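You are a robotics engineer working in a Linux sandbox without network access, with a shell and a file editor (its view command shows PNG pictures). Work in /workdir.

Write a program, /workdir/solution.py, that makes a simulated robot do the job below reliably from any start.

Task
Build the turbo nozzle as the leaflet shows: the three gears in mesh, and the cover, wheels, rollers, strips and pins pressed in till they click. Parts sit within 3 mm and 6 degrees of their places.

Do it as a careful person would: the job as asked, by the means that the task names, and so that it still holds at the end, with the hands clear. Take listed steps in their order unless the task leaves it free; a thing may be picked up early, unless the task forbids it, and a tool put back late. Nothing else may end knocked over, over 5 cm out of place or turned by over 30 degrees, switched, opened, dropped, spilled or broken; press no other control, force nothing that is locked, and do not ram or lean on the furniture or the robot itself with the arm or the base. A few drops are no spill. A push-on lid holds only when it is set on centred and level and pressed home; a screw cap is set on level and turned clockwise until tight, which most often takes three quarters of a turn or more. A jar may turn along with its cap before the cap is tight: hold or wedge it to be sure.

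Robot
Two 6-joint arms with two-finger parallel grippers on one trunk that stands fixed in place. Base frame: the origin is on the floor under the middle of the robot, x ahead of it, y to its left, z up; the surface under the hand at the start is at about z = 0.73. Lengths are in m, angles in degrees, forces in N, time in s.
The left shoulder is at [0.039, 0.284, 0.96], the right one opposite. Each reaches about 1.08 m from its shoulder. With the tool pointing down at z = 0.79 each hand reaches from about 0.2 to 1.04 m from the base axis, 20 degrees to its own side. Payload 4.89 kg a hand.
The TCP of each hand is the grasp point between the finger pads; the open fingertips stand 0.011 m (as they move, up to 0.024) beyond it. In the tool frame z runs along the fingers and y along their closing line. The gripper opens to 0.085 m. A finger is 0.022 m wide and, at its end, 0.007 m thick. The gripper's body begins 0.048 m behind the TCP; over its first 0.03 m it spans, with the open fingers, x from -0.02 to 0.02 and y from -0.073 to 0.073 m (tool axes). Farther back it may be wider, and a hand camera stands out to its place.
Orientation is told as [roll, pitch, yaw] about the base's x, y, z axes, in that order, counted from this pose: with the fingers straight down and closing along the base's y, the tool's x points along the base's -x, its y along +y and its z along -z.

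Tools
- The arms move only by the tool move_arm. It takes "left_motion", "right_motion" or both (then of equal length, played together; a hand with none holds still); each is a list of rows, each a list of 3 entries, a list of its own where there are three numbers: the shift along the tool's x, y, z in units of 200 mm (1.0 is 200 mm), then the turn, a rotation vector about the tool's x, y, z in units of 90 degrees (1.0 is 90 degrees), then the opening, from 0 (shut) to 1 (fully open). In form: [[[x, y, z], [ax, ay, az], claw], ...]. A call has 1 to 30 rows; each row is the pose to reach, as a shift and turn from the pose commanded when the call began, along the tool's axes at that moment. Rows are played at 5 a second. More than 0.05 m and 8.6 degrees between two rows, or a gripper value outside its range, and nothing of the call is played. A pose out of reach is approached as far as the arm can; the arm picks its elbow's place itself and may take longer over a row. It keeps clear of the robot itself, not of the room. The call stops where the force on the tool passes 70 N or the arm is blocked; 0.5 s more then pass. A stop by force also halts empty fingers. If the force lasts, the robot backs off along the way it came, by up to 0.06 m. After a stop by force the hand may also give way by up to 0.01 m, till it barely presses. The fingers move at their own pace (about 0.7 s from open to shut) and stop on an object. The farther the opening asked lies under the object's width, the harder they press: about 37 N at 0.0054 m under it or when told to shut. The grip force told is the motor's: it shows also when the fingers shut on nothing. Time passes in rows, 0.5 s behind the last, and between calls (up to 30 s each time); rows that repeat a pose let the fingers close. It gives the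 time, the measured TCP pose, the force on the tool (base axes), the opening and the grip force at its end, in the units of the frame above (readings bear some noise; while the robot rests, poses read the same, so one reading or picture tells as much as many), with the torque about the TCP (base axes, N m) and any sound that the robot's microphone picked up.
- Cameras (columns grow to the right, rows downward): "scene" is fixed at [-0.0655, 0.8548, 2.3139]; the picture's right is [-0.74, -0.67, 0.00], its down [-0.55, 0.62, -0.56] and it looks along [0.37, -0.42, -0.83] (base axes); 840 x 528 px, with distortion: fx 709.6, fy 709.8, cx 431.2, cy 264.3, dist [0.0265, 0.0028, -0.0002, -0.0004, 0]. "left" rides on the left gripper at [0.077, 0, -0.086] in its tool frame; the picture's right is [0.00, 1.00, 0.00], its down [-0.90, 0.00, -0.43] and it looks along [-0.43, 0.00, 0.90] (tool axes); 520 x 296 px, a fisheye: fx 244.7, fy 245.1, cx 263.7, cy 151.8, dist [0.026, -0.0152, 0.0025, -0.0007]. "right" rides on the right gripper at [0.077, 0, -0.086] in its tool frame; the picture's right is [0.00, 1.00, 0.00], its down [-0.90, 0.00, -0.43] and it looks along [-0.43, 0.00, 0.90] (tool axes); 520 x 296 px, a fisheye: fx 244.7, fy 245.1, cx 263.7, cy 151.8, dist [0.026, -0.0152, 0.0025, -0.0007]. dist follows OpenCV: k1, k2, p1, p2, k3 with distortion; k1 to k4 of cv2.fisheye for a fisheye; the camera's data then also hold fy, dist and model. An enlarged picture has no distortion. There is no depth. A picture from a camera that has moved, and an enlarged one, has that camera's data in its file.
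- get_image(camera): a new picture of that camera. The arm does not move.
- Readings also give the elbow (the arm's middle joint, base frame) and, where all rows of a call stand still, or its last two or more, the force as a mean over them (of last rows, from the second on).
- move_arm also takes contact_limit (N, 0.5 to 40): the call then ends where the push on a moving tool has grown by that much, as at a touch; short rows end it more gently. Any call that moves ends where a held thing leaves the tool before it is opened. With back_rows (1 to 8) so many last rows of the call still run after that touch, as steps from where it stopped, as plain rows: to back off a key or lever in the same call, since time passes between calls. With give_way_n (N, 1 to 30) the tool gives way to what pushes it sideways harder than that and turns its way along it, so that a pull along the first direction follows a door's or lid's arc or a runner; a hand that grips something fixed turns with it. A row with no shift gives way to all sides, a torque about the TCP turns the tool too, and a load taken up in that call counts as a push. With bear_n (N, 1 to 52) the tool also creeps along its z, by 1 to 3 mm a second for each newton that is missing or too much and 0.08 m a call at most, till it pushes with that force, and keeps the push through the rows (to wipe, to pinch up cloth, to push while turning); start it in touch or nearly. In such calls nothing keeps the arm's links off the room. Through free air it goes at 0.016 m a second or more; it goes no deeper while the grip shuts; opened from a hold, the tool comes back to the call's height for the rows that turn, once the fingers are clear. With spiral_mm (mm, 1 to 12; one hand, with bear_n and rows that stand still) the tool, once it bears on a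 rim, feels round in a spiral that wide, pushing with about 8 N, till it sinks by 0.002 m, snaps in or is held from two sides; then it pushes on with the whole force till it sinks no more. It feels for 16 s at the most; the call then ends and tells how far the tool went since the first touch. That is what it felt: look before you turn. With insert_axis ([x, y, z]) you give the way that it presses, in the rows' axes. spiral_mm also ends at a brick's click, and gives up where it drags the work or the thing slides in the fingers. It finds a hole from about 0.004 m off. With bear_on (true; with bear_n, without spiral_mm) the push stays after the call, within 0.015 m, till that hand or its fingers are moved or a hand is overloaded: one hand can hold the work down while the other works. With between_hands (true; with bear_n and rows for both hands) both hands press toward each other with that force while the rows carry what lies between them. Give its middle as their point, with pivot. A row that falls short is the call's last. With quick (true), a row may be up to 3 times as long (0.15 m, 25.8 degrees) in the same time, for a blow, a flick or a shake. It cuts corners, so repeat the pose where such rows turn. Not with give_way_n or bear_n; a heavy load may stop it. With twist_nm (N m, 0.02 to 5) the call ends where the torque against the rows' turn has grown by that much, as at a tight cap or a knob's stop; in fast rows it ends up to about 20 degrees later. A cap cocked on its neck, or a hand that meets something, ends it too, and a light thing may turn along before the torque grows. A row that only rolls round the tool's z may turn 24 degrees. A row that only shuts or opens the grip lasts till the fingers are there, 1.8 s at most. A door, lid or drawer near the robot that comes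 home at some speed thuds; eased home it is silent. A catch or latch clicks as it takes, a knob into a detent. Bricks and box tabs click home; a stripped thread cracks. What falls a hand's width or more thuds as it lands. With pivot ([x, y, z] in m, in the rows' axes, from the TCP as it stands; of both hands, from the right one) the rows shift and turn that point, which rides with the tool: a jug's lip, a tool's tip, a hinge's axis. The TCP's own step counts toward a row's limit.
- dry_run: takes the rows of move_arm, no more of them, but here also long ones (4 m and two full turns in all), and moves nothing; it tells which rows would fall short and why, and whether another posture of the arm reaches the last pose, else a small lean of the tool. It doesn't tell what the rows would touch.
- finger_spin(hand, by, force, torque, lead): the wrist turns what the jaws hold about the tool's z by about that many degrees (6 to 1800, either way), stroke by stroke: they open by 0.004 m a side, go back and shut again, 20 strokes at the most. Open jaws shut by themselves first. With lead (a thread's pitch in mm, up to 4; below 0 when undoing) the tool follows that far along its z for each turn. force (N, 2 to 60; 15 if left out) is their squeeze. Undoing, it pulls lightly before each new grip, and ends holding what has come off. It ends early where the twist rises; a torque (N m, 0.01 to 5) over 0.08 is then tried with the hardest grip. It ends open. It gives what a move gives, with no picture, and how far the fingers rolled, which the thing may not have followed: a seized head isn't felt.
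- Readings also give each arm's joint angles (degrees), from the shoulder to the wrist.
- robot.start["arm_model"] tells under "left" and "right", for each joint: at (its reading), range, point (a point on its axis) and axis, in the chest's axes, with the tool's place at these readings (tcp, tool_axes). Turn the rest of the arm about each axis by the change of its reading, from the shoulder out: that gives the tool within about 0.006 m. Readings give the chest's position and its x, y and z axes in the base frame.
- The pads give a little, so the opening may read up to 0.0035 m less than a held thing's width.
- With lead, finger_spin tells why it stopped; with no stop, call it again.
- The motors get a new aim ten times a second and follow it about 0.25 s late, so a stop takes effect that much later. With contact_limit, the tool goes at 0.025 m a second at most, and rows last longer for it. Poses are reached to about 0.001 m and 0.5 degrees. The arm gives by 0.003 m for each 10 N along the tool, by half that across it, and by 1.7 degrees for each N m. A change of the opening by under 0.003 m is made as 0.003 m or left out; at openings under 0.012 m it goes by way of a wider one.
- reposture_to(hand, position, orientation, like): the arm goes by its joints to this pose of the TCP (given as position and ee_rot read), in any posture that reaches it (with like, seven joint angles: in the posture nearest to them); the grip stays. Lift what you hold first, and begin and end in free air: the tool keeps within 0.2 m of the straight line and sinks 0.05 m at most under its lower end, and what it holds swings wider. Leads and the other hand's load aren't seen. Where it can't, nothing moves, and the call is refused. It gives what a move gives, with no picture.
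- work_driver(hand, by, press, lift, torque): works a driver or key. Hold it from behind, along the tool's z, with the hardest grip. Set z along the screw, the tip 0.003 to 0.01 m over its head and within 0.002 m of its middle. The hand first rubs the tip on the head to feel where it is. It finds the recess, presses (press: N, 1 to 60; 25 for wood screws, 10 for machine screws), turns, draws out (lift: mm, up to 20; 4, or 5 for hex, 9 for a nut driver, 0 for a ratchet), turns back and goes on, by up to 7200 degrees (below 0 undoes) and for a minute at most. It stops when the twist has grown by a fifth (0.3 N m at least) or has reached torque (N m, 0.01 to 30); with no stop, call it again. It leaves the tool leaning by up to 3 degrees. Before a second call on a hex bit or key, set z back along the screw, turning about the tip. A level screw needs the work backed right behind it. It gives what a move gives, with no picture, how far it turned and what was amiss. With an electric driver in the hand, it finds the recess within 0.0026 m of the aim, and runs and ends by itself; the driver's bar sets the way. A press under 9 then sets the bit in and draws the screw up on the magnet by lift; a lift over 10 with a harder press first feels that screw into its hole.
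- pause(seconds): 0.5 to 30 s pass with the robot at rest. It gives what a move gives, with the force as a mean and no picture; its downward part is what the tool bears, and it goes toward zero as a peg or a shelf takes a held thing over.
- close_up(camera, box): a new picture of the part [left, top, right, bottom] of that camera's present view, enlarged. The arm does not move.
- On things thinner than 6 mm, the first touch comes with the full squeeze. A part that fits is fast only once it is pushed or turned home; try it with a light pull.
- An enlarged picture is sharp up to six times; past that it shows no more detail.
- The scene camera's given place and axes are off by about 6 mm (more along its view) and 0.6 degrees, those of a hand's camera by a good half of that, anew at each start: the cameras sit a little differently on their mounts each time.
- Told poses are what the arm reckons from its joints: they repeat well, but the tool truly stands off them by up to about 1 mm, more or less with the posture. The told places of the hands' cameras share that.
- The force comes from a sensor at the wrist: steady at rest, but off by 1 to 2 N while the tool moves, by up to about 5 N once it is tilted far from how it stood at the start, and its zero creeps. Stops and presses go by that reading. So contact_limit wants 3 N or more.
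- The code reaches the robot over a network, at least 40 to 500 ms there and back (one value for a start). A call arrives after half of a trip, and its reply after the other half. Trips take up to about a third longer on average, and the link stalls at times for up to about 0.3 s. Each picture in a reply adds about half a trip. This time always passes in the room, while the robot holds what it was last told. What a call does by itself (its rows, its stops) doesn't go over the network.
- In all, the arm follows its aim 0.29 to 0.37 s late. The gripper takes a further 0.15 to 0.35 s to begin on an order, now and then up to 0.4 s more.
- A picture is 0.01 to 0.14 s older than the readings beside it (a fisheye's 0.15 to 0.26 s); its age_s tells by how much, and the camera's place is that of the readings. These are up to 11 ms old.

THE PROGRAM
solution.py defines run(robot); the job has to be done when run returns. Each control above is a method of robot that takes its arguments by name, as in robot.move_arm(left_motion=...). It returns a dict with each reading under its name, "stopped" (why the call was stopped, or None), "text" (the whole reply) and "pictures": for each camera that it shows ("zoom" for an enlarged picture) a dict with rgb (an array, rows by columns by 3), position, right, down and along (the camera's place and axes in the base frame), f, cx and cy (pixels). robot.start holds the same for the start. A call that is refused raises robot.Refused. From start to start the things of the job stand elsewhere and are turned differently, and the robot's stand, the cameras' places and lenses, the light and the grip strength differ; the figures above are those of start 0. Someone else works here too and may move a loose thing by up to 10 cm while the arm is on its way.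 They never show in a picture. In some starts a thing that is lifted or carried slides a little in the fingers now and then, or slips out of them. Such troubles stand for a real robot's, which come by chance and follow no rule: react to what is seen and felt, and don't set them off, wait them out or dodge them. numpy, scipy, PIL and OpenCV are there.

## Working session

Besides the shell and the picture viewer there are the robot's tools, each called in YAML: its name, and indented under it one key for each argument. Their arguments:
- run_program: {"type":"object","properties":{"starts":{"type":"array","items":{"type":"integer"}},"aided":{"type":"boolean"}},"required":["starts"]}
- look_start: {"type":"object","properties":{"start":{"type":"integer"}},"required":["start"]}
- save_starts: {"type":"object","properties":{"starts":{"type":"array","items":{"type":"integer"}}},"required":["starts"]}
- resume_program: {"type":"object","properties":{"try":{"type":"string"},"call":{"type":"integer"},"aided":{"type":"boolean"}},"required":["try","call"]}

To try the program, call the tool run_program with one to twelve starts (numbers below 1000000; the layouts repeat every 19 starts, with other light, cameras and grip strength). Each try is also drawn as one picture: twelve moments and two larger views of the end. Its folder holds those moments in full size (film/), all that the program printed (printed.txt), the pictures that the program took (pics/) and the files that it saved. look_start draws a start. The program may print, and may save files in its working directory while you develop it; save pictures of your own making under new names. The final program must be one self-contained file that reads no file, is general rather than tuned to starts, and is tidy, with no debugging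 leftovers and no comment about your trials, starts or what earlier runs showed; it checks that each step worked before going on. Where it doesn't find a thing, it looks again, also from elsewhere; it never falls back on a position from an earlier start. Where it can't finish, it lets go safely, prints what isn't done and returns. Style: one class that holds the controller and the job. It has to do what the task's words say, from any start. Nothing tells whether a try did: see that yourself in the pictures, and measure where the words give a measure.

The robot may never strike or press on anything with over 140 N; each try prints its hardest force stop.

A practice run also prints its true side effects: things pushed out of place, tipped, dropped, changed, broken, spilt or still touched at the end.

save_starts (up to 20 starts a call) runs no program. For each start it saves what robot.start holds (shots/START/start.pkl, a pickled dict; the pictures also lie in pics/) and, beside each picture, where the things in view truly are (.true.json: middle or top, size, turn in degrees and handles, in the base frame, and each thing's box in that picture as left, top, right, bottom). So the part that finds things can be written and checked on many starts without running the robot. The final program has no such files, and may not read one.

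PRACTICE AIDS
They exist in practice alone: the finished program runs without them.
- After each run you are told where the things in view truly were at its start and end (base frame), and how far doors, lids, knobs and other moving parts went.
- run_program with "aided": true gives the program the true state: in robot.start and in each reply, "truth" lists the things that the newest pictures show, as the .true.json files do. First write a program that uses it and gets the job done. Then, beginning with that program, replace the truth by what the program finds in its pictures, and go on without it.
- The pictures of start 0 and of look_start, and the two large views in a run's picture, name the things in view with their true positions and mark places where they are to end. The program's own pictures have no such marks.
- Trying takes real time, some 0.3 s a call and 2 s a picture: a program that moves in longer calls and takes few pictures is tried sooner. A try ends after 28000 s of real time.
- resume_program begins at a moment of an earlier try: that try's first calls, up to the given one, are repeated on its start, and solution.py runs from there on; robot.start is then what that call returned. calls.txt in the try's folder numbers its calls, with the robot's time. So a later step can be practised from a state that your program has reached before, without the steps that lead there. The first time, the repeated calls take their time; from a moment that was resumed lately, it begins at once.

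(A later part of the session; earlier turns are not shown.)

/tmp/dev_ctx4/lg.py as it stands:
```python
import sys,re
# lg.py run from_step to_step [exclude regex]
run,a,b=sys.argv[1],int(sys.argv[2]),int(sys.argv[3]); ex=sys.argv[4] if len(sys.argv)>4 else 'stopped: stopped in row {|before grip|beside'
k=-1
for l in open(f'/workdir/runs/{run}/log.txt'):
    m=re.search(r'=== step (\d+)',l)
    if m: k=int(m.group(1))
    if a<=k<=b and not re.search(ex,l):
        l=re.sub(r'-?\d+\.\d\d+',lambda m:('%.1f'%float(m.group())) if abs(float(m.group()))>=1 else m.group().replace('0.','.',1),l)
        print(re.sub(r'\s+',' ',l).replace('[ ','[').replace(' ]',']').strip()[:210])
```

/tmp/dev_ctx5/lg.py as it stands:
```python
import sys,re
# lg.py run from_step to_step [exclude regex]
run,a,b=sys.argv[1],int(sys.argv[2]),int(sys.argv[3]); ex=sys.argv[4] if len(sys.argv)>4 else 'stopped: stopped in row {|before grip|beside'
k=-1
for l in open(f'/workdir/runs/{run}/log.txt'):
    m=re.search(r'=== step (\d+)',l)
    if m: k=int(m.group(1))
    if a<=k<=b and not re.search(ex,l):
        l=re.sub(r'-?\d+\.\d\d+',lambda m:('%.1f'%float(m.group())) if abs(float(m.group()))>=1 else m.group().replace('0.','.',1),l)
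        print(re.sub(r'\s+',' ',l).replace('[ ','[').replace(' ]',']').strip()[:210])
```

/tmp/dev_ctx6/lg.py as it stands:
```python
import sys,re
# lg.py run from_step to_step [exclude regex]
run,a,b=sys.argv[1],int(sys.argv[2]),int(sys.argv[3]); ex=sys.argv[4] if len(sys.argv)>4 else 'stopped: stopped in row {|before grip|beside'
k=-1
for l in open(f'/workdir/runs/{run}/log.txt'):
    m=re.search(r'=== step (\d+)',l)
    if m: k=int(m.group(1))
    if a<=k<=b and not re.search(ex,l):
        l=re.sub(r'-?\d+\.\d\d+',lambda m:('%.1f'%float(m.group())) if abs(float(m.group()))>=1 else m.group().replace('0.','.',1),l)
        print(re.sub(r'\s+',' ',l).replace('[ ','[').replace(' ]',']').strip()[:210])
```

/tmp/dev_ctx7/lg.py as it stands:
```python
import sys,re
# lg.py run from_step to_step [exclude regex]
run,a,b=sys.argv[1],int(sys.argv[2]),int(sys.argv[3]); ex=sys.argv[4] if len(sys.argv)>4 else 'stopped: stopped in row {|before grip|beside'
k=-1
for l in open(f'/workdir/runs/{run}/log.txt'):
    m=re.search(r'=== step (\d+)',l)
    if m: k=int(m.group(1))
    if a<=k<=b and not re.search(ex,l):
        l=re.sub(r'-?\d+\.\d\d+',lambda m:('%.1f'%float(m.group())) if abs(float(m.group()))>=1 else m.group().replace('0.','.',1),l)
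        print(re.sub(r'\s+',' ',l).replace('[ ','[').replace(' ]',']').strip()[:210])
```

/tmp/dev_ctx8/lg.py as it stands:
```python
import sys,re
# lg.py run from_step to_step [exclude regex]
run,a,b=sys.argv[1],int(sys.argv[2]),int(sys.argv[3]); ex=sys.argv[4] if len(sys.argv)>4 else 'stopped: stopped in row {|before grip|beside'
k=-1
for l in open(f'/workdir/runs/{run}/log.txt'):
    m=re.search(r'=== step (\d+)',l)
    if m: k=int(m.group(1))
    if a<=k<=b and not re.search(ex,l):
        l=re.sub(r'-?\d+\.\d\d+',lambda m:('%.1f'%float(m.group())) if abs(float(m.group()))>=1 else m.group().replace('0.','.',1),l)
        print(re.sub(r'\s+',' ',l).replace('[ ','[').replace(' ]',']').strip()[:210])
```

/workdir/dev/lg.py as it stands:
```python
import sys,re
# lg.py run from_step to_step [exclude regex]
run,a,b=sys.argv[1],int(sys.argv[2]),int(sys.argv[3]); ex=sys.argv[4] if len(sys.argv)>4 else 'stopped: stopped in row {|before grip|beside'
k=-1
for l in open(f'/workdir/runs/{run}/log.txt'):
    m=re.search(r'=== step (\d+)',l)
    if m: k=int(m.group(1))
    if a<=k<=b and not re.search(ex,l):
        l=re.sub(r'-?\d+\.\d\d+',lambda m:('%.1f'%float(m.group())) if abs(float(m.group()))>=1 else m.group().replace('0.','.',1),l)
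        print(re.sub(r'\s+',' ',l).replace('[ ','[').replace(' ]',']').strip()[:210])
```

run_program:
  starts: [147,156,104,106,108,110,113,115,117,119,121,126]

```text
start 147: the program ran to its end; ended at 1070 s after 446 calls; force stops 0; side effects: none; picture: runs/029_start147/film.png
truly, at the start (base frame, m): white bearing block middle [0.555, 0.237, 0.759], turned 88.0 degrees; white bearing block middle [0.529, 0.38, 0.759], turned -2.0 degrees; brush roll middle [0.77, 0.26, 0.761], turned -90.0 degrees; idler gear middle [0.729, 0.405, 0.743], turned 55.0 degrees; yellow turbine middle [0.658, 0.199, 0.762], turned 28.0 degrees; nozzle sole middle [0.77, -0.245, 0.755], turned -90.0 degrees; large rear wheel middle [0.715, -0.239, 0.753], turned -163.0 degrees; small blue roller middle [0.655, -0.181, 0.751], turned 94.0 degrees; bristle strip middle [0.513, -0.247, 0.748], turned 138.0 degrees; red lock pin middle [0.479, -0.216, 0.739], turned 86.0 degrees; large rear wheel middle [0.667, -0.303, 0.753], turned -163.0 degrees; small blue roller middle [0.62, -0.28, 0.754], turned -90.0 degrees; bristle strip middle [0.596, -0.438, 0.741], turned -150.0 degrees; red lock pin middle [0.671, -0.39, 0.751], turned -73.0 degrees; clear turbine cover middle [0.505, 0.295, 0.755], turned 13.0 degrees; nozzle housing middle [0.639, -0.01, 0.763], turned -90.0 degrees
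truly, at the end (base frame, m): white bearing block middle [0.592, -0.106, 0.763], turned 91.0 degrees; white bearing block middle [0.592, 0.088, 0.763], turned -90.0 degrees; brush roll middle [0.592, -0.01, 0.768], turned -90.0 degrees; idler gear middle [0.622, -0.043, 0.768], turned 90.0 degrees; yellow turbine middle [0.645, -0.017, 0.768], turned -90.0 degrees; nozzle sole middle [0.592, -0.01, 0.773], turned -90.0 degrees; large rear wheel middle [0.663, -0.097, 0.77], turned 90.0 degrees; small blue roller middle [0.553, 0.071, 0.779], turned -90.0 degrees; bristle strip middle [0.628, -0.101, 0.771], turned 90.0 degrees; red lock pin middle [0.592, 0.113, 0.767], turned 172.0 degrees; large rear wheel middle [0.662, 0.079, 0.77], turned 90.0 degrees; small blue roller middle [0.553, -0.089, 0.779], turned -90.0 degrees; bristle strip middle [0.628, 0.083, 0.771], turned 90.0 degrees; red lock pin middle [0.592, -0.131, 0.767], turned -85.0 degrees; clear turbine cover middle [0.647, -0.009, 0.777], turned -90.0 degrees
The turbo nozzle is built.

start 156: the program ran to its end; ended at 1021 s after 488 calls; force stops 0; side effects: none; picture: runs/029_start156/film.png
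truly, at the start (base frame, m): white bearing block middle [0.562, 0.176, 0.759], turned -151.0 degrees; white bearing block middle [0.583, 0.407, 0.747], turned -25.0 degrees; brush roll middle [0.766, 0.28, 0.757], turned -179.0 degrees; idler gear middle [0.407, 0.027, 0.739], turned 17.0 degrees; yellow turbine middle [0.64, 0.197, 0.764], turned -90.0 degrees; nozzle sole middle [0.72, -0.245, 0.755], turned -90.0 degrees; large rear wheel middle [0.614, -0.188, 0.753], turned -5.0 degrees; small blue roller middle [0.729, 0.089, 0.751], turned -10.0 degrees; bristle strip middle [0.521, -0.219, 0.748], turned -78.0 degrees; red lock pin middle [0.61, -0.274, 0.751], turned 144.0 degrees; large rear wheel middle [0.59, -0.399, 0.753], turned -5.0 degrees; small blue roller middle [0.663, -0.301, 0.751], turned -175.0 degrees; bristle strip middle [0.396, -0.348, 0.736], turned -7.0 degrees; red lock pin middle [0.46, -0.217, 0.743], turned -162.0 degrees; clear turbine cover middle [0.547, 0.262, 0.758], turned 47.0 degrees; nozzle housing middle [0.589, -0.01, 0.763], turned -90.0 degrees
truly, at the end (base frame, m): white bearing block middle [0.542, -0.107, 0.763], turned -90.0 degrees; white bearing block middle [0.543, 0.087, 0.763], turned -90.0 degrees; brush roll middle [0.542, -0.01, 0.768], turned -90.0 degrees; idler gear middle [0.573, -0.044, 0.768], turned -90.0 degrees; yellow turbine middle [0.594, -0.017, 0.768], turned -90.0 degrees; nozzle sole middle [0.542, -0.01, 0.773], turned -90.0 degrees; large rear wheel middle [0.612, -0.098, 0.77], turned -90.0 degrees; small blue roller middle [0.503, -0.09, 0.779], turned -90.0 degrees; bristle strip middle [0.578, 0.082, 0.771], turned -90.0 degrees; red lock pin middle [0.543, -0.132, 0.767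], turned -105.0 degrees; large rear wheel middle [0.612, 0.078, 0.77], turned -90.0 degrees; small blue roller middle [0.503, 0.07, 0.779], turned 90.0 degrees; bristle strip middle [0.578, -0.102, 0.771], turned -90.0 degrees; red lock pin middle [0.542, 0.112, 0.767], turned -113.0 degrees; clear turbine cover middle [0.597, -0.01, 0.777], turned -90.0 degrees
The turbo nozzle is built.

start 104: the program ran to its end; ended at 1266 s after 531 calls; force stops 0; side effects: none; picture: runs/029_start104/film.png
truly, at the start (base frame, m): white bearing block middle [0.551, 0.475, 0.736], turned 55.0 degrees; white bearing block middle [0.553, 0.386, 0.759], turned -50.0 degrees; brush roll middle [0.8, 0.341, 0.757], turned -26.0 degrees; idler gear middle [0.656, 0.297, 0.755], turned -137.0 degrees; yellow turbine middle [0.795, 0.005, 0.762], turned -65.0 degrees; nozzle sole middle [0.77, -0.195, 0.755], turned -90.0 degrees; large rear wheel middle [0.703, -0.197, 0.753], turned -27.0 degrees; small blue roller middle [0.62, -0.16, 0.754], turned -90.0 degrees; bristle strip middle [0.582, -0.169, 0.748], turned -96.0 degrees; red lock pin middle [0.803, -0.375, 0.739], turned -118.0 degrees; large rear wheel middle [0.498, -0.156, 0.742], turned -180.0 degrees; small blue roller middle [0.664, -0.292, 0.751], turned 44.0 degrees; bristle strip middle [0.595, -0.35, 0.748], turned 2.0 degrees; red lock pin middle [0.716, -0.326, 0.751], turned -46.0 degrees; clear turbine cover middle [0.51, 0.264, 0.754], turned 34.0 degrees; nozzle housing middle [0.639, 0.04, 0.763], turned -90.0 degrees
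truly, at the end (base frame, m): white bearing block middle [0.592, 0.138, 0.763], turned -90.0 degrees; white bearing block middle [0.592, -0.056, 0.763], turned -90.0 degrees; brush roll middle [0.592, 0.041, 0.768], turned -90.0 degrees; idler gear middle [0.623, 0.006, 0.768], turned 92.0 degrees; yellow turbine middle [0.644, 0.033, 0.768], turned -90.0 degrees; nozzle sole middle [0.592, 0.04, 0.773], turned -90.0 degrees; large rear wheel middle [0.662, -0.048, 0.77], turned 90.0 degrees; small blue roller middle [0.553, 0.12, 0.779], turned 90.0 degrees; bristle strip middle [0.628, -0.052, 0.771], turned -90.0 degrees; red lock pin middle [0.592, 0.162, 0.767], turned 85.0 degrees; large rear wheel middle [0.662, 0.128, 0.77], turned -90.0 degrees; small blue roller middle [0.553, -0.04, 0.779], turned -90.0 degrees; bristle strip middle [0.628, 0.132, 0.771], turned 90.0 degrees; red lock pin middle [0.592, -0.082, 0.767], turned 4.0 degrees; clear turbine cover middle [0.647, 0.04, 0.777], turned -90.0 degrees
The turbo nozzle is built.

start 106: the program ran to its end; ended at 1192 s after 423 calls; force stops 0; side effects: none; picture: runs/029_start106/film.png
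truly, at the start (base frame, m): white bearing block middle [0.645, 0.523, 0.736], turned 145.0 degrees; white bearing block middle [0.683, 0.521, 0.736], turned -56.0 degrees; brush roll middle [0.76, 0.463, 0.758], turned -86.0 degrees; idler gear middle [0.88, 0.346, 0.743], turned -65.0 degrees; yellow turbine middle [0.802, 0.299, 0.762], turned 49.0 degrees; nozzle sole middle [0.82, -0.145, 0.755], turned -90.0 degrees; large rear wheel middle [0.74, -0.11, 0.763], turned -90.0 degrees; small blue roller middle [0.853, 0.066, 0.751], turned -122.0 degrees; bristle strip middle [0.554, -0.149, 0.742], turned -90.0 degrees; red lock pin middle [0.693, -0.325, 0.739], turned 63.0 degrees; large rear wheel middle [0.645, -0.148, 0.753], turned 175.0 degrees; small blue roller middle [0.745, -0.283, 0.751], turned 154.0 degrees; bristle strip middle [0.578, -0.33, 0.736], turned 2.0 degrees; red lock pin middle [0.542, -0.038, 0.739], turned -170.0 degrees; clear turbine cover middle [0.559, 0.389, 0.753], turned 118.0 degrees; nozzle housing middle [0.689, 0.09, 0.763], turned -90.0 degrees
truly, at the end (base frame, m): white bearing block middle [0.642, -0.007, 0.763], turned 90.0 degrees; white bearing block middle [0.642, 0.187, 0.763], turned -90.0 degrees; brush roll middle [0.641, 0.09, 0.768], turned -90.0 degrees; idler gear middle [0.672, 0.057, 0.768], turned -90.0 degrees; yellow turbine middle [0.694, 0.083, 0.768], turned -90.0 degrees; nozzle sole middle [0.82, -0.145, 0.755], turned -90.0 degrees; large rear wheel middle [0.74, -0.11, 0.763], turned -90.0 degrees; small blue roller middle [0.603, 0.01, 0.779], turned -90.0 degrees; bristle strip middle [0.67, 0.17, 0.779], turned -107.0 degrees; red lock pin middle [0.693, -0.325, 0.739], turned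 63.0 degrees; large rear wheel middle [0.645, -0.148, 0.753], turned -163.0 degrees; small blue roller middle [0.603, 0.17, 0.779], turned -90.0 degrees; bristle strip middle [0.5, 0.112, 0.747], turned -91.0 degrees; red lock pin middle [0.542, -0.038, 0.739], turned -170.0 degrees; clear turbine cover middle [0.697, 0.09, 0.777], turned -90.0 degrees
Not built in: bristle strip, bristle strip, wheel, wheel, sole, lock pin, lock pin.

start 108: the program ran to its end; ended at 1311 s after 569 calls; force stops 0; side effects: none; picture: runs/029_start108/film.png
truly, at the start (base frame, m): white bearing block middle [0.516, 0.399, 0.759], turned 82.0 degrees; white bearing block middle [0.536, 0.466, 0.759], turned 60.0 degrees; brush roll middle [0.77, 0.36, 0.761], turned -90.0 degrees; idler gear middle [0.721, 0.362, 0.755], turned 32.0 degrees; yellow turbine middle [0.69, 0.297, 0.764], turned -90.0 degrees; nozzle sole middle [0.77, -0.145, 0.755], turned -90.0 degrees; large rear wheel middle [0.69, -0.11, 0.763], turned -90.0 degrees; small blue roller middle [0.791, 0.053, 0.751], turned 151.0 degrees; bristle strip middle [0.741, -0.311, 0.748], turned -10.0 degrees; red lock pin middle [0.658, -0.188, 0.751], turned 134.0 degrees; large rear wheel middle [0.654, -0.299, 0.753], turned -16.0 degrees; small blue roller middle [0.62, -0.18, 0.754], turned -90.0 degrees; bristle strip middle [0.481, -0.206, 0.741], turned -49.0 degrees; red lock pin middle [0.598, -0.085, 0.751], turned 98.0 degrees; clear turbine cover middle [0.612, 0.472, 0.757], turned 91.0 degrees; nozzle housing middle [0.639, 0.09, 0.763], turned -90.0 degrees
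truly, at the end (base frame, m): white bearing block middle [0.59, 0.187, 0.763], turned -90.0 degrees; white bearing block middle [0.592, -0.007, 0.763], turned -89.0 degrees; brush roll middle [0.591, 0.09, 0.768], turned -89.0 degrees; idler gear middle [0.622, 0.056, 0.768], turned 91.0 degrees; yellow turbine middle [0.643, 0.082, 0.768], turned -89.0 degrees; nozzle sole middle [0.59, 0.09, 0.773], turned -89.0 degrees; large rear wheel middle [0.661, 0.003, 0.77], turned -89.0 degrees; small blue roller middle [0.552, 0.01, 0.779], turned -90.0 degrees; bristle strip middle [0.627, -0.002, 0.771], turned 91.0 degrees; red lock pin middle [0.59, 0.212, 0.767], turned 108.0 degrees; large rear wheel middle [0.66, 0.178, 0.77], turned -89.0 degrees; small blue roller middle [0.551, 0.17, 0.779], turned 90.0 degrees; bristle strip middle [0.626, 0.182, 0.771], turned -89.0 degrees; red lock pin middle [0.592, -0.032, 0.767], turned -78.0 degrees; clear turbine cover middle [0.646, 0.091, 0.777], turned -90.0 degrees
The turbo nozzle is built.

start 110: the program ran to its end; ended at 1607 s after 590 calls; force stops 0; side effects: none; picture: runs/029_start110/film.png
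truly, at the start (base frame, m): white bearing block middle [0.584, 0.373, 0.736], turned 174.0 degrees; white bearing block middle [0.481, 0.136, 0.736], turned -77.0 degrees; brush roll middle [0.8, 0.273, 0.758], turned 68.0 degrees; idler gear middle [0.698, 0.277, 0.755], turned 127.0 degrees; yellow turbine middle [0.69, 0.148, 0.764], turned -90.0 degrees; nozzle sole middle [0.77, -0.295, 0.755], turned -90.0 degrees; large rear wheel middle [0.69, -0.26, 0.763], turned -90.0 degrees; small blue roller middle [0.633, -0.289, 0.751], turned -102.0 degrees; bristle strip middle [0.498, -0.22, 0.747], turned 90.0 degrees; red lock pin middle [0.729, -0.544, 0.739], turned -116.0 degrees; large rear wheel middle [0.661, -0.387, 0.753], turned -10.0 degrees; small blue roller middle [0.625, -0.452, 0.751], turned 153.0 degrees; bristle strip middle [0.511, -0.438, 0.747], turned 134.0 degrees; red lock pin middle [0.668, -0.453, 0.751], turned 166.0 degrees; clear turbine cover middle [0.535, 0.235, 0.758], turned -82.0 degrees; nozzle housing middle [0.639, -0.06, 0.763], turned -90.0 degrees
truly, at the end (base frame, m): white bearing block middle [0.591, -0.158, 0.763], turned -90.0 degrees; white bearing block middle [0.591, 0.037, 0.763], turned 90.0 degrees; brush roll middle [0.591, -0.06, 0.768], turned -90.0 degrees; idler gear middle [0.622, -0.094, 0.768], turned 90.0 degrees; yellow turbine middle [0.644, -0.068, 0.768], turned -90.0 degrees; nozzle sole middle [0.591, -0.061, 0.773], turned -90.0 degrees; large rear wheel middle [0.662, -0.148, 0.77], turned -90.0 degrees; small blue roller middle [0.552, 0.019, 0.779], turned -90.0 degrees; bristle strip middle [0.627, 0.032, 0.771], turned 90.0 degrees; red lock pin middle [0.592, -0.182, 0.767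], turned 60.0 degrees; large rear wheel middle [0.661, 0.028, 0.77], turned 90.0 degrees; small blue roller middle [0.553, -0.141, 0.779], turned -90.0 degrees; bristle strip middle [0.628, -0.152, 0.771], turned 90.0 degrees; red lock pin middle [0.591, 0.062, 0.767], turned 116.0 degrees; clear turbine cover middle [0.646, -0.06, 0.777], turned -90.0 degrees
The turbo nozzle is built.

start 113: the program ran to its end; ended at 1321 s after 539 calls; force stops 0; side effects: none; picture: runs/029_start113/film.png
truly, at the start (base frame, m): white bearing block middle [0.653, 0.38, 0.736], turned 53.0 degrees; white bearing block middle [0.734, 0.217, 0.759], turned -87.0 degrees; brush roll middle [0.87, 0.21, 0.761], turned -90.0 degrees; idler gear middle [0.783, 0.334, 0.755], turned -66.0 degrees; yellow turbine middle [0.71, 0.146, 0.762], turned 103.0 degrees; nozzle sole middle [0.87, -0.295, 0.755], turned -90.0 degrees; large rear wheel middle [0.766, -0.237, 0.753], turned -174.0 degrees; small blue roller middle [0.72, -0.26, 0.754], turned -90.0 degrees; bristle strip middle [0.635, -0.262, 0.748], turned -125.0 degrees; red lock pin middle [0.698, -0.303, 0.751], turned 103.0 degrees; large rear wheel middle [0.76, -0.468, 0.744], turned -90.0 degrees; small blue roller middle [0.574, -0.195, 0.739], turned -30.0 degrees; bristle strip middle [0.516, -0.359, 0.736], turned -56.0 degrees; red lock pin middle [0.754, -0.424, 0.751], turned -128.0 degrees; clear turbine cover middle [0.591, 0.26, 0.753], turned -93.0 degrees; nozzle housing middle [0.739, -0.06, 0.763], turned -90.0 degrees
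truly, at the end (base frame, m): white bearing block middle [0.692, 0.038, 0.763], turned 90.0 degrees; white bearing block middle [0.692, -0.157, 0.763], turned -90.0 degrees; brush roll middle [0.692, -0.06, 0.768], turned -90.0 degrees; idler gear middle [0.723, -0.094, 0.768], turned -90.0 degrees; yellow turbine middle [0.745, -0.067, 0.768], turned -90.0 degrees; nozzle sole middle [0.693, -0.06, 0.773], turned -90.0 degrees; large rear wheel middle [0.763, 0.028, 0.77], turned -90.0 degrees; small blue roller middle [0.654, -0.14, 0.779], turned 90.0 degrees; bristle strip middle [0.728, -0.152, 0.771], turned -90.0 degrees; red lock pin middle [0.693, 0.062, 0.767], turned 94.0 degrees; large rear wheel middle [0.763, -0.148, 0.77], turned -90.0 degrees; small blue roller middle [0.654, 0.02, 0.779], turned 90.0 degrees; bristle strip middle [0.729, 0.032, 0.771], turned 90.0 degrees; red lock pin middle [0.692, -0.182, 0.767], turned -130.0 degrees; clear turbine cover middle [0.748, -0.06, 0.777], turned -90.0 degrees
The turbo nozzle is built.

start 115: the program ran to its end; ended at 3989 s after 1240 calls; force stops 0; side effects: none; picture: runs/029_start115/film.png
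truly, at the start (base frame, m): white bearing block middle [0.523, 0.379, 0.759], turned 115.0 degrees; white bearing block middle [0.556, 0.316, 0.759], turned -7.0 degrees; brush roll middle [0.77, 0.26, 0.761], turned -90.0 degrees; idler gear middle [0.719, 0.335, 0.755], turned -19.0 degrees; yellow turbine middle [0.69, 0.198, 0.764], turned -90.0 degrees; nozzle sole middle [0.77, -0.245, 0.755], turned -90.0 degrees; large rear wheel middle [0.778, -0.019, 0.753], turned -83.0 degrees; small blue roller middle [0.66, -0.208, 0.751], turned 60.0 degrees; bristle strip middle [0.528, -0.246, 0.748], turned -166.0 degrees; red lock pin middle [0.704, -0.405, 0.751], turned 29.0 degrees; large rear wheel middle [0.708, -0.309, 0.753], turned -83.0 degrees; small blue roller middle [0.601, -0.18, 0.751], turned 107.0 degrees; bristle strip middle [0.597, -0.435, 0.742], turned -41.0 degrees; red lock pin middle [0.632, -0.329, 0.751], turned -137.0 degrees; clear turbine cover middle [0.502, 0.22, 0.754], turned 29.0 degrees; nozzle housing middle [0.639, -0.01, 0.763], turned -90.0 degrees
truly, at the end (base frame, m): white bearing block middle [0.589, 0.088, 0.763], turned 90.0 degrees; white bearing block middle [0.59, -0.107, 0.763], turned -90.0 degrees; brush roll middle [0.589, -0.009, 0.768], turned -90.0 degrees; idler gear middle [0.621, -0.044, 0.768], turned -90.0 degrees; yellow turbine middle [0.642, -0.017, 0.768], turned -90.0 degrees; nozzle sole middle [0.77, -0.245, 0.755], turned -90.0 degrees; large rear wheel middle [0.778, -0.019, 0.753], turned -159.0 degrees; small blue roller middle [0.551, -0.09, 0.779], turned -90.0 degrees; bristle strip middle [0.631, -0.101, 0.767], turned 109.0 degrees; red lock pin middle [0.704, -0.405, 0.751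], turned 29.0 degrees; large rear wheel middle [0.708, -0.309, 0.753], turned -159.0 degrees; small blue roller middle [0.551, 0.07, 0.779], turned 90.0 degrees; bristle strip middle [0.626, 0.083, 0.771], turned 90.0 degrees; red lock pin middle [0.632, -0.329, 0.751], turned -138.0 degrees; clear turbine cover middle [0.645, -0.009, 0.777], turned -90.0 degrees
Not built in: bristle strip, wheel, wheel, sole, lock pin, lock pin.

start 117: the program ran to its end; ended at 1151 s after 525 calls; force stops 0; side effects: none; picture: runs/029_start117/film.png
truly, at the start (base frame, m): white bearing block middle [0.451, 0.127, 0.747], turned 92.0 degrees; white bearing block middle [0.441, 0.195, 0.736], turned 7.0 degrees; brush roll middle [0.72, 0.21, 0.761], turned -90.0 degrees; idler gear middle [0.616, 0.28, 0.755], turned -84.0 degrees; yellow turbine middle [0.64, 0.147, 0.764], turned -90.0 degrees; nozzle sole middle [0.711, -0.37, 0.755], turned -85.0 degrees; large rear wheel middle [0.749, -0.123, 0.753], turned -142.0 degrees; small blue roller middle [0.594, -0.232, 0.751], turned -91.0 degrees; bristle strip middle [0.471, -0.278, 0.748], turned -124.0 degrees; red lock pin middle [0.531, -0.265, 0.751], turned -129.0 degrees; large rear wheel middle [0.595, -0.375, 0.753], turned -142.0 degrees; small blue roller middle [0.608, -0.29, 0.751], turned 106.0 degrees; bristle strip middle [0.479, -0.456, 0.748], turned -12.0 degrees; red lock pin middle [0.599, -0.481, 0.739], turned -71.0 degrees; clear turbine cover middle [0.482, 0.268, 0.758], turned -118.0 degrees; nozzle housing middle [0.589, -0.06, 0.763], turned -90.0 degrees
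truly, at the end (base frame, m): white bearing block middle [0.542, -0.157, 0.763], turned 90.0 degrees; white bearing block middle [0.541, 0.037, 0.763], turned 90.0 degrees; brush roll middle [0.542, -0.059, 0.768], turned -90.0 degrees; idler gear middle [0.573, -0.094, 0.768], turned -90.0 degrees; yellow turbine middle [0.593, -0.068, 0.768], turned -90.0 degrees; nozzle sole middle [0.541, -0.06, 0.773], turned -90.0 degrees; large rear wheel middle [0.612, 0.028, 0.77], turned -90.0 degrees; small blue roller middle [0.503, 0.021, 0.779], turned 90.0 degrees; bristle strip middle [0.578, -0.152, 0.771], turned -90.0 degrees; red lock pin middle [0.542, 0.063, 0.767], turned 114.0 degrees; large rear wheel middle [0.612, -0.148, 0.77], turned -90.0 degrees; small blue roller middle [0.503, -0.139, 0.779], turned -90.0 degrees; bristle strip middle [0.578, 0.032, 0.771], turned 90.0 degrees; red lock pin middle [0.542, -0.182, 0.767], turned -154.0 degrees; clear turbine cover middle [0.597, -0.06, 0.777], turned -90.0 degrees
The turbo nozzle is built.

start 119: the program ran to its end; ended at 1115 s after 530 calls; force stops 0; side effects: none; picture: runs/029_start119/film.png
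truly, at the start (base frame, m): white bearing block middle [0.577, 0.411, 0.759], turned -2.0 degrees; white bearing block middle [0.616, 0.401, 0.759], turned 140.0 degrees; brush roll middle [0.82, 0.31, 0.761], turned -90.0 degrees; idler gear middle [0.555, 0.106, 0.743], turned -151.0 degrees; yellow turbine middle [0.74, 0.248, 0.764], turned -90.0 degrees; nozzle sole middle [0.82, -0.195, 0.755], turned -90.0 degrees; large rear wheel middle [0.74, -0.16, 0.763], turned -90.0 degrees; small blue roller middle [0.685, -0.16, 0.751], turned 14.0 degrees; bristle strip middle [0.603, -0.175, 0.759], turned -90.0 degrees; red lock pin middle [0.714, -0.207, 0.751], turned -18.0 degrees; large rear wheel middle [0.703, -0.307, 0.753], turned -160.0 degrees; small blue roller middle [0.67, -0.23, 0.754], turned -90.0 degrees; bristle strip middle [0.566, -0.303, 0.748], turned -57.0 degrees; red lock pin middle [0.541, -0.152, 0.746], turned -176.0 degrees; clear turbine cover middle [0.533, 0.263, 0.754], turned -57.0 degrees; nozzle housing middle [0.689, 0.04, 0.763], turned -90.0 degrees
truly, at the end (base frame, m): white bearing block middle [0.643, -0.055, 0.763], turned 90.0 degrees; white bearing block middle [0.642, 0.139, 0.763], turned 90.0 degrees; brush roll middle [0.643, 0.042, 0.768], turned -90.0 degrees; idler gear middle [0.673, 0.007, 0.768], turned -90.0 degrees; yellow turbine middle [0.694, 0.034, 0.768], turned -90.0 degrees; nozzle sole middle [0.643, 0.041, 0.773], turned -90.0 degrees; large rear wheel middle [0.713, -0.046, 0.77], turned -90.0 degrees; small blue roller middle [0.604, -0.038, 0.779], turned 90.0 degrees; bristle strip middle [0.679, 0.134, 0.771], turned -90.0 degrees; red lock pin middle [0.643, -0.08, 0.767], turned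 -86.0 degrees; large rear wheel middle [0.713, 0.13, 0.77], turned 90.0 degrees; small blue roller middle [0.604, 0.122, 0.779], turned -90.0 degrees; bristle strip middle [0.679, -0.05, 0.771], turned 90.0 degrees; red lock pin middle [0.643, 0.164, 0.767], turned 62.0 degrees; clear turbine cover middle [0.698, 0.042, 0.777], turned -90.0 degrees
The turbo nozzle is built.

start 121: the program ran to its end; ended at 1425 s after 505 calls; force stops 0; side effects: none; picture: runs/029_start121/film.png
truly, at the start (base frame, m): white bearing block middle [0.602, 0.236, 0.759], turned -12.0 degrees; white bearing block middle [0.474, 0.345, 0.743], turned 87.0 degrees; brush roll middle [0.825, 0.34, 0.756], turned -20.0 degrees; idler gear middle [0.68, 0.406, 0.755], turned 141.0 degrees; yellow turbine middle [0.69, 0.248, 0.764], turned -90.0 degrees; nozzle sole middle [0.77, -0.195, 0.755], turned -90.0 degrees; large rear wheel middle [0.69, -0.16, 0.763], turned -90.0 degrees; small blue roller middle [0.769, -0.006, 0.751], turned -63.0 degrees; bristle strip middle [0.619, -0.264, 0.748], turned -10.0 degrees; red lock pin middle [0.704, -0.334, 0.751], turned 12.0 degrees; large rear wheel middle [0.499, -0.119, 0.742], turned -180.0 degrees; small blue roller middle [0.477, -0.018, 0.739], turned 178.0 degrees; bristle strip middle [0.599, -0.365, 0.746], turned -164.0 degrees; red lock pin middle [0.645, -0.221, 0.751], turned 40.0 degrees; clear turbine cover middle [0.502, 0.425, 0.754], turned -151.0 degrees; nozzle housing middle [0.639, 0.04, 0.763], turned -90.0 degrees
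truly, at the end (base frame, m): white bearing block middle [0.592, -0.055, 0.763], turned -90.0 degrees; white bearing block middle [0.593, 0.139, 0.763], turned -90.0 degrees; brush roll middle [0.593, 0.042, 0.768], turned -90.0 degrees; idler gear middle [0.623, 0.007, 0.768], turned 90.0 degrees; yellow turbine middle [0.644, 0.034, 0.768], turned -90.0 degrees; nozzle sole middle [0.77, -0.195, 0.755], turned -90.0 degrees; large rear wheel middle [0.69, -0.16, 0.763], turned -90.0 degrees; small blue roller middle [0.57, 0.111, 0.769], turned 90.0 degrees; bristle strip middle [0.62, -0.264, 0.748], turned -10.0 degrees; red lock pin middle [0.704, -0.334, 0.751], turned 12.0 degrees; large rear wheel middle [0.498, -0.119, 0.742], turned 180.0 degrees; small blue roller middle [0.554, 0.122, 0.779], turned -90.0 degrees; bristle strip middle [0.599, -0.366, 0.746], turned -165.0 degrees; red lock pin middle [0.645, -0.22, 0.751], turned 40.0 degrees; clear turbine cover middle [0.647, 0.041, 0.777], turned -90.0 degrees
Not built in: roller, bristle strip, bristle strip, wheel, wheel, sole, lock pin, lock pin.

start 126: the program ran to its end; ended at 1201 s after 519 calls; force stops 0; side effects: none; picture: runs/029_start126/film.png
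truly, at the start (base frame, m): white bearing block middle [0.42, 0.313, 0.743], turned -93.0 degrees; white bearing block middle [0.558, 0.299, 0.759], turned -143.0 degrees; brush roll middle [0.901, 0.444, 0.746], turned -59.0 degrees; idler gear middle [0.648, 0.407, 0.755], turned -76.0 degrees; yellow turbine middle [0.723, 0.083, 0.762], turned 106.0 degrees; nozzle sole middle [0.72, -0.195, 0.755], turned -90.0 degrees; large rear wheel middle [0.656, -0.19, 0.753], turned -160.0 degrees; small blue roller middle [0.57, -0.16, 0.754], turned -90.0 degrees; bristle strip middle [0.452, -0.105, 0.744], turned -115.0 degrees; red lock pin middle [0.61, -0.403, 0.739], turned -163.0 degrees; large rear wheel middle [0.475, -0.181, 0.753], turned -160.0 degrees; small blue roller middle [0.666, -0.377, 0.739], turned -174.0 degrees; bristle strip middle [0.482, -0.295, 0.748], turned -25.0 degrees; red lock pin middle [0.54, -0.122, 0.751], turned -41.0 degrees; clear turbine cover middle [0.525, 0.415, 0.758], turned -174.0 degrees; nozzle housing middle [0.589, 0.04, 0.763], turned -90.0 degrees
truly, at the end (base frame, m): white bearing block middle [0.542, 0.138, 0.763], turned -90.0 degrees; white bearing block middle [0.543, -0.056, 0.763], turned 90.0 degrees; brush roll middle [0.543, 0.042, 0.768], turned -90.0 degrees; idler gear middle [0.573, 0.007, 0.768], turned 90.0 degrees; yellow turbine middle [0.594, 0.034, 0.768], turned -90.0 degrees; nozzle sole middle [0.542, 0.041, 0.773], turned -90.0 degrees; large rear wheel middle [0.613, -0.047, 0.77], turned 90.0 degrees; small blue roller middle [0.504, -0.039, 0.779], turned -90.0 degrees; bristle strip middle [0.579, -0.051, 0.771], turned -90.0 degrees; red lock pin middle [0.543, -0.081,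 0.767], turned 116.0 degrees; large rear wheel middle [0.613, 0.129, 0.77], turned 90.0 degrees; small blue roller middle [0.504, 0.121, 0.779], turned -90.0 degrees; bristle strip middle [0.579, 0.133, 0.771], turned -90.0 degrees; red lock pin middle [0.543, 0.163, 0.767], turned 102.0 degrees; clear turbine cover middle [0.598, 0.041, 0.777], turned -90.0 degrees
The turbo nozzle is built.
```

```bash
cd /workdir; grep -H MODE runs/029_*/log.txt | cut -c1-90; python3 dev/st.py 029; grep -h -A0 PUSH runs/029_*/log.txt | cut -c1-120
```

```text
runs/029_start104/log.txt:  100 MODE ('push', (0, 1, 2, 6, 7, 8, 9, 10, 11, 13, 14))
runs/029_start106/log.txt:  114 MODE ('drop', (8, 9))
runs/029_start108/log.txt:   99 MODE ('push', (0, 1, 2, 6, 7, 8, 9, 10, 11, 13, 14))
runs/029_start110/log.txt:  114 MODE ('drop', (8, 9))
runs/029_start113/log.txt:  107 MODE ('drop', (6, 7, 14))
runs/029_start115/log.txt:  109 MODE ('drop', (8, 9))
runs/029_start117/log.txt:   98 MODE ('drop', (10, 11))
runs/029_start119/log.txt:   94 MODE ('push', (0, 1, 2, 6, 7, 8, 9, 10, 11, 13, 14))
runs/029_start121/log.txt:  107 MODE ('drop', (6, 7, 13))
runs/029_start126/log.txt:  100 MODE ('drop', (0, 1, 2))
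runs/029_start147/log.txt:  107 MODE ('none', ())
runs/029_start156/log.txt:   96 MODE ('none', ())
104 0:.F 1:.F 2:.F 7:.F 8:.vmvF 9:.v~F 10:.vF 13:.vF 14:.F
106 5:Flh
108 0:.vF~ 1:.vF 2:.F 3:F~ 4:F~l^hl^~ 7:.F 8:.vv~F 9:.vvF 10:.F 13:.vFs 14:.F
110 3:F~ 8:FL.vDL…F 9:…?…vFL.F~~24^~CAFmFl 10:vDL.vF
113 2:Fm?.F~ 3:F~ 6:FL.F 7:FL…F 8:v~~F 9:v~F 14:FL.vF
115 3:F~ 8:vFL.vv~Fl^l^l^l^l^s^s^AFl
117 0:NvvF 3:F~ 4:Fhl 8:v~F 10:vFL.vF 11:vmvFL.vF 12:F~
119 0:.F 1:.vF 2:.F 3:F~~ 8:.F 9:.vDL.FDL.F 10:.vF 12:F^ 13:.vF 14:.vF
121 6:FL.NNF24^24^AFl24^l24^AF24^hl24^AF
126 0:vFDL.F 1:FL.vF 2:FL.F 3:F~ 8:vFl 9:vvF
147 2:...Fm?.F 4:F~ 8:vF~ 9:vvF
156 8:vm?.v~F 9:v~L.v~F2 13:vFDL.F
  108 PUSH [ -1.61 425.78  -8.06] [-50.23  13.46   0.     0.     0.     0.  ]
--
  181 PUSH [-74.37 336.5    3.52] [50.23 13.46  0.    0.    0.    0.  ]
--
  245 PUSH [ 98.08 265.24   4.06] [-50.23 -13.46   0.     0.     0.     0.  ]
--
  452 PUSH None None
--
  508 PUSH [  81.91 -367.32    3.57] [-13.46  50.23   0.     0.     0.     0.  ]
--
  582 PUSH [ -24.24 -153.01    4.87] [ 13.46 -50.23   0.     0.     0.     0.  ]
--
  728 PUSH [  43.88 -236.66    3.23] [-50.23 -13.46   0.     0.     0.     0.  ]
--
  845 PUSH [ -51.46 -195.96    2.16] [-52.   0.   0.   0.   0.   0.]
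--
  948 PUSH None None
--
 1078 PUSH [ 135.1  -325.78    4.64] [-13.46 -50.23   0.     0.     0.     0.  ]
--
 1200 PUSH [  81.73 -374.07    3.58] [52.  0.  0.  0.  0.  0.]
--
  106 PUSH [-37.52 319.3    4.33] [-50.23 -13.46   0.     0.     0.     0.  ]
--
  215 PUSH [-31.95 399.11   4.95] [-36.77 -36.77   0.     0.     0.     0.  ]
--
  317 PUSH [139.93 236.23   3.77] [-13.46  50.23   0.     0.     0.     0.  ]
--
  538 PUSH None None
--
  590 PUSH [199.67 -73.72   5.39] [ 0. 52.  0.  0.  0.  0.]
--
  654 PUSH [ 123.42 -357.51    4.05] [ 26.   -45.03   0.     0.     0.     0.  ]
--
  817 PUSH [  90.35 -417.67   -7.91] [52.  0.  0.  0.  0.  0.]
--
  980 PUSH [  61.84 -345.89    4.27] [ -0. -52.   0.   0.   0.   0.]
--
 1044 PUSH None None
--
 1125 PUSH [  66.06 -317.93    4.69] [ 0. 52.  0.  0.  0.  0.]
--
 1246 PUSH [  31.69 -160.94   10.59] [-45.03 -26.     0.     0.     0.     0.  ]
--
 1143 PUSH None None
--
 1172 PUSH None None
--
 1513 PUSH None None
--
 1870 PUSH None None
--
 2215 PUSH None None
--
 2563 PUSH None None
--
 2932 PUSH None None
--
 3270 PUSH None None
--
 3605 PUSH None None
--
 3960 PUSH None None
--
  102 PUSH [-43.95 404.69   3.66] [-26.   -45.03   0.     0.     0.     0.  ]
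--
  164 PUSH [-94.42 308.67  -8.18] [ 0. 52.  0.  0.  0.  0.]
--
  256 PUSH [-69.43  38.79   7.79] [-26.    45.03   0.     0.     0.     0.  ]
--
  435 PUSH None None
--
  482 PUSH None None
--
  528 PUSH [ -28.06 -343.98    3.32] [-52.   0.   0.   0.   0.   0.]
--
  600 PUSH [ -96.54 -285.06   -8.72] [  0. -52.   0.   0.   0.   0.]
--
  728 PUSH [  61.09 -304.32    5.02] [ -0. -52.   0.   0.   0.   0.]
--
  830 PUSH None None
--
  912 PUSH [  72.19 -287.29    4.6 ] [ 0. 52.  0.  0.  0.  0.]
--
 1021 PUSH [  75.45 -181.91    4.97] [  0. -52.   0.   0.   0.   0.]
--
  482 PUSH None None
--
  520 PUSH None None
--
  910 PUSH None None
--
  948 PUSH None None
```

```bash
cd /workdir; python3 dev/lg.py 029_start106 8 9 | cut -c1-220 | head -70
```

```text
567 === step 8 bristle strip call 217 real 1265 cpu 89
576 inspect bristle strip -> bristle strip [-59.3 -413.9 -6.2] [-1. .01 -.05] 1.1 .62 .87 .32 pic 77
576 plan right VIA c24.6 w70 10/ 0> 7/ 0 open 82 77 to [-190. 3. -7.1] tip [.07 0. 2.8] pic 77
600 gripped 70.0 70.0 44.9 [.78 .42 .38] [-.06 0. .13 -.15 -.04 -.04]
602 in hand [.24 .21 -.21 .14 -.16 .13] .73 161 pic 79
616 in hand [.23 -.33 -0.2 -.31 -.01 -.12] .79 161 pic 80
620 touch [-.13 .07 .98 .02 .12 -.02] [0.7 0.7 1.3]
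636 inspect bristle strip -> bristle strip [-191.5 6.8 -7.1] [-1. -.01 .03] 1.1 .70 .89 -.78 pic 82
636 plan left VIA c8.0 w70 51/ 1>-38/ 0 open 82 77 to [-10. 230. 9.] tip [4.3 0. .42] pic 82
655 gripped 70.0 70.0 45.0 [-1.3 .31 -.14] [.65 .14 -.62 -.23 -.02 -.02]
656 in hand [-.51 -.08 -.47 -.03 .53 .02] .66 179 pic 84
668 LOST bristle strip [-25.1 230.2 57.3] .00
674 scan [-25.1 230.2] [('bristle strip', [-30.0, 229.0, 15.0], 1.0)] pic 85
686 inspect bristle strip -> bristle strip [-78.3 -240.4 2.0] [-.83 .01 -.56] 1.2 .71 .97 -1.3 pic 87
686 plan right VIA c24.9 w70 -19/ 1> 15/ 0 open 82 77 to [-190. -163. -7.1] tip [-1.4 0. -.62] pic 87
702 gripped 70.0 70.0 44.6 [-.29 .12 -.29] [.07 -.39 .19 .14 -.32 -.15]
704 slip? [-.95 -.52 0.6 -.22 -10.6 -.06] .74 vs .58
704 in hand [-.95 -.52 0.6 -.22 -10.6 -.06] .74 184 pic 89
715 in hand [-.07 -.13 -.23 .08 .31 -.04] .62 184 pic 90
719 touch [.23 -.17 2.2 -.37 .05 .17] [1. 0.3 1.1]
730 inspect bristle strip -> bristle strip [-190.8 -162.8 -6.4] [-1. 0. -.05] 1.1 .67 .88 .14 pic 92
730 plan right VIA c8.5 w70 -48/ 0> 45/ 0 open 82 77 to [-190. -70. -3.] tip [-4.1 0. -.35] pic 92
748 gripped 70.0 70.0 44.9 [.86 -.87 .81] [-.15 -.52 -.11 .09 .04 .06]
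750 in hand [.27 .09 .02 -.05 -.13 -.15] .59 166 pic 94
761 in hand [.22 -.25 -.66 .29 .22 -.03] .67 167 pic 95
766 touch [.16 .21 .59 .07 -.22 -0.3] [0.8 0.2 1.6]
776 inspect bristle strip -> bristle strip [-189.6 -69.0 -3.0] [-0. .01 1.] .98 .60 .75 -.48 pic 97
776 plan right final c2.5 w12 -1/ 0> 0/ 0 open 24 16 to [36. 92. 21.] tip [0. 0. 4.] pic 97
792 gripped 12.0 11.9 44.9 [.64 .54 .23] [.35 .17 -.17 -.06 0.1 -0.]
794 in hand [0.6 .01 -.36 -.12 -.12 .14] .78 230 pic 99
803 DROPPED bristle strip [17.1 79.5 83.1]
805 LOST bristle strip [17.2 79.1 104.8] .00
817 scan [17.2 79.1] [('bristle strip', [-30.0, 230.0, 4.0], .98), ('bristle strip', [29.0, 81.0, 25.0], .91), ('bristle strip', [121.0, -15.0, 11.0], .72)] pic 100
831 inspect bristle strip -> bristle strip [-29.6 229.8 4.7] [-1. -.01 -.09] 1.2 .68 .95 -1.5 pic 102
831 plan left VIA c21.9 w70 -43/ 1> 52/ 0 open 82 77 to [-140. 230. -3.] tip [3.9 0. 2.7] pic 102
855 gripped 70.0 70.0 44.0 [-.72 -.14 1.1] [-.48 -.16 .32 .22 -.22 .01]
857 in hand [-.01 .45 -.56 .06 .21 .78] .58 201 pic 104
867 in hand [.13 -0.2 -.54 .28 2.1 .01] .68 186 pic 105
871 touch [.02 .01 .04 .22 .08 -.03] [-1.1 -0.3 0.7]
881 inspect bristle strip -> bristle strip [-139.2 230.1 -4.3] [-0. .02 1.] .97 .57 .81 -2.0 pic 107
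881 plan left VIA c12.4 w12 -1/ 0> 0/ 0 open 24 19 to [-180. -80. -3.] tip [0. 0. -4.5] pic 107
902 gripped 12.0 11.9 44.5 [-.87 -.58 -.08] [.27 .14 -.01 .32 .11 .13]
904 slip? [.16 .01 -.37 -.31 4.1 -.03] .77 vs .75
904 in hand [0.2 -.01 .28 -.32 .11 -.03] .75 194 pic 109
918 in hand [-.05 .11 .06 0.1 .01 .05] .78 195 pic 110
923 touch [0. .26 -.25 -.16 -.19 .07] [0. -0.1 0.1]
938 inspect bristle strip -> bristle strip [-177.9 -82.4 -3.8] [-.01 0. 1.] .96 .57 .79 -.90 pic 112
938 plan right VIA c12.2 w12 -0/ 0> 0/ 0 open 24 19 to [-140. 90. -3.] tip [0. 0. -4.5] pic 112
959 gripped 12.0 11.9 44.7 [.23 .93 -.09] [.18 -.41 .23 -.03 .02 .21]
961 in hand [.31 -.18 .39 .28 .13 .01] .77 221 pic 114
970 in hand [.01 .26 -.06 -.04 -.05 .02] .76 227 pic 115
974 touch [.28 .36 -.05 .05 -.06 -.06] [0.6 1.2 0.3]
990 inspect bristle strip -> bristle strip [-139.8 92.9 -4.1] [0. .01 1.] .94 .58 .72 -1.5 pic 117
990 plan left VIA c12.3 w12 1/ 0> 0/ 0 open 24 19 to [-190. -150. -3.] tip [0. 0. 4.] pic 117
1012 gripped 12.0 11.9 44.5 [-.85 -.72 .43] [.02 -0.4 -.34 .15 -.09 -.16]
1014 in hand [.14 0.2 .29 .01 -0.2 .07] .80 200 pic 119
1022 in hand [.01 .32 -.01 .11 -.06 .14] .78 204 pic 120
1026 touch [.19 .01 -.39 -0.2 .18 -.03] [-0.7 -0.7 0.9]
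1042 inspect bristle strip -> bristle strip [-187.7 -152.7 -2.6] [0. .01 1.] .97 .60 .73 .17 pic 122
1042 plan right VIA c12.2 w12 -0/ 0> 0/ 0 open 24 19 to [-190. 60. -3.] tip [0. 0. -4.5] pic 122
1064 gripped 12.0 11.9 45.4 [.95 1.4 .34] [.53 -.32 .27 -.27 .11 -.09]
1066 in hand [0.1 -0. -.43 0. -.32 -.05] .76 228 pic 124
1074 in hand [.05 -.14 -.01 -0.1 .07 .08] .76 228 pic 125
1079 touch [.45 .04 -.06 .32 -.29 -.17] [0.9 1. 1.1]
1095 inspect bristle strip -> bristle strip [-190.1 63.3 -3.9] [0. .01 1.] 1.0 .60 .80 -1.4 pic 127
1095 plan left VIA c12.3 w12 1/ 0> 0/ 0 open 24 19 to [-180. -170. -3.] tip [0. 0. 4.] pic 127
1116 gripped 12.0 11.9 44.4 [-.88 -.59 .34] [.27 -.11 .07 .07 .05 .18]
1118 in hand [.16 .33 0. -.13 -.02 0.3] .79 193 pic 129
1127 in hand [.02 -.07 -.04 .04 -.06 -.21] .78 194 pic 130
1131 touch [.08 .27 -.41 -.16 -.11 .13] [-1.8 -0.8 1.3]
```

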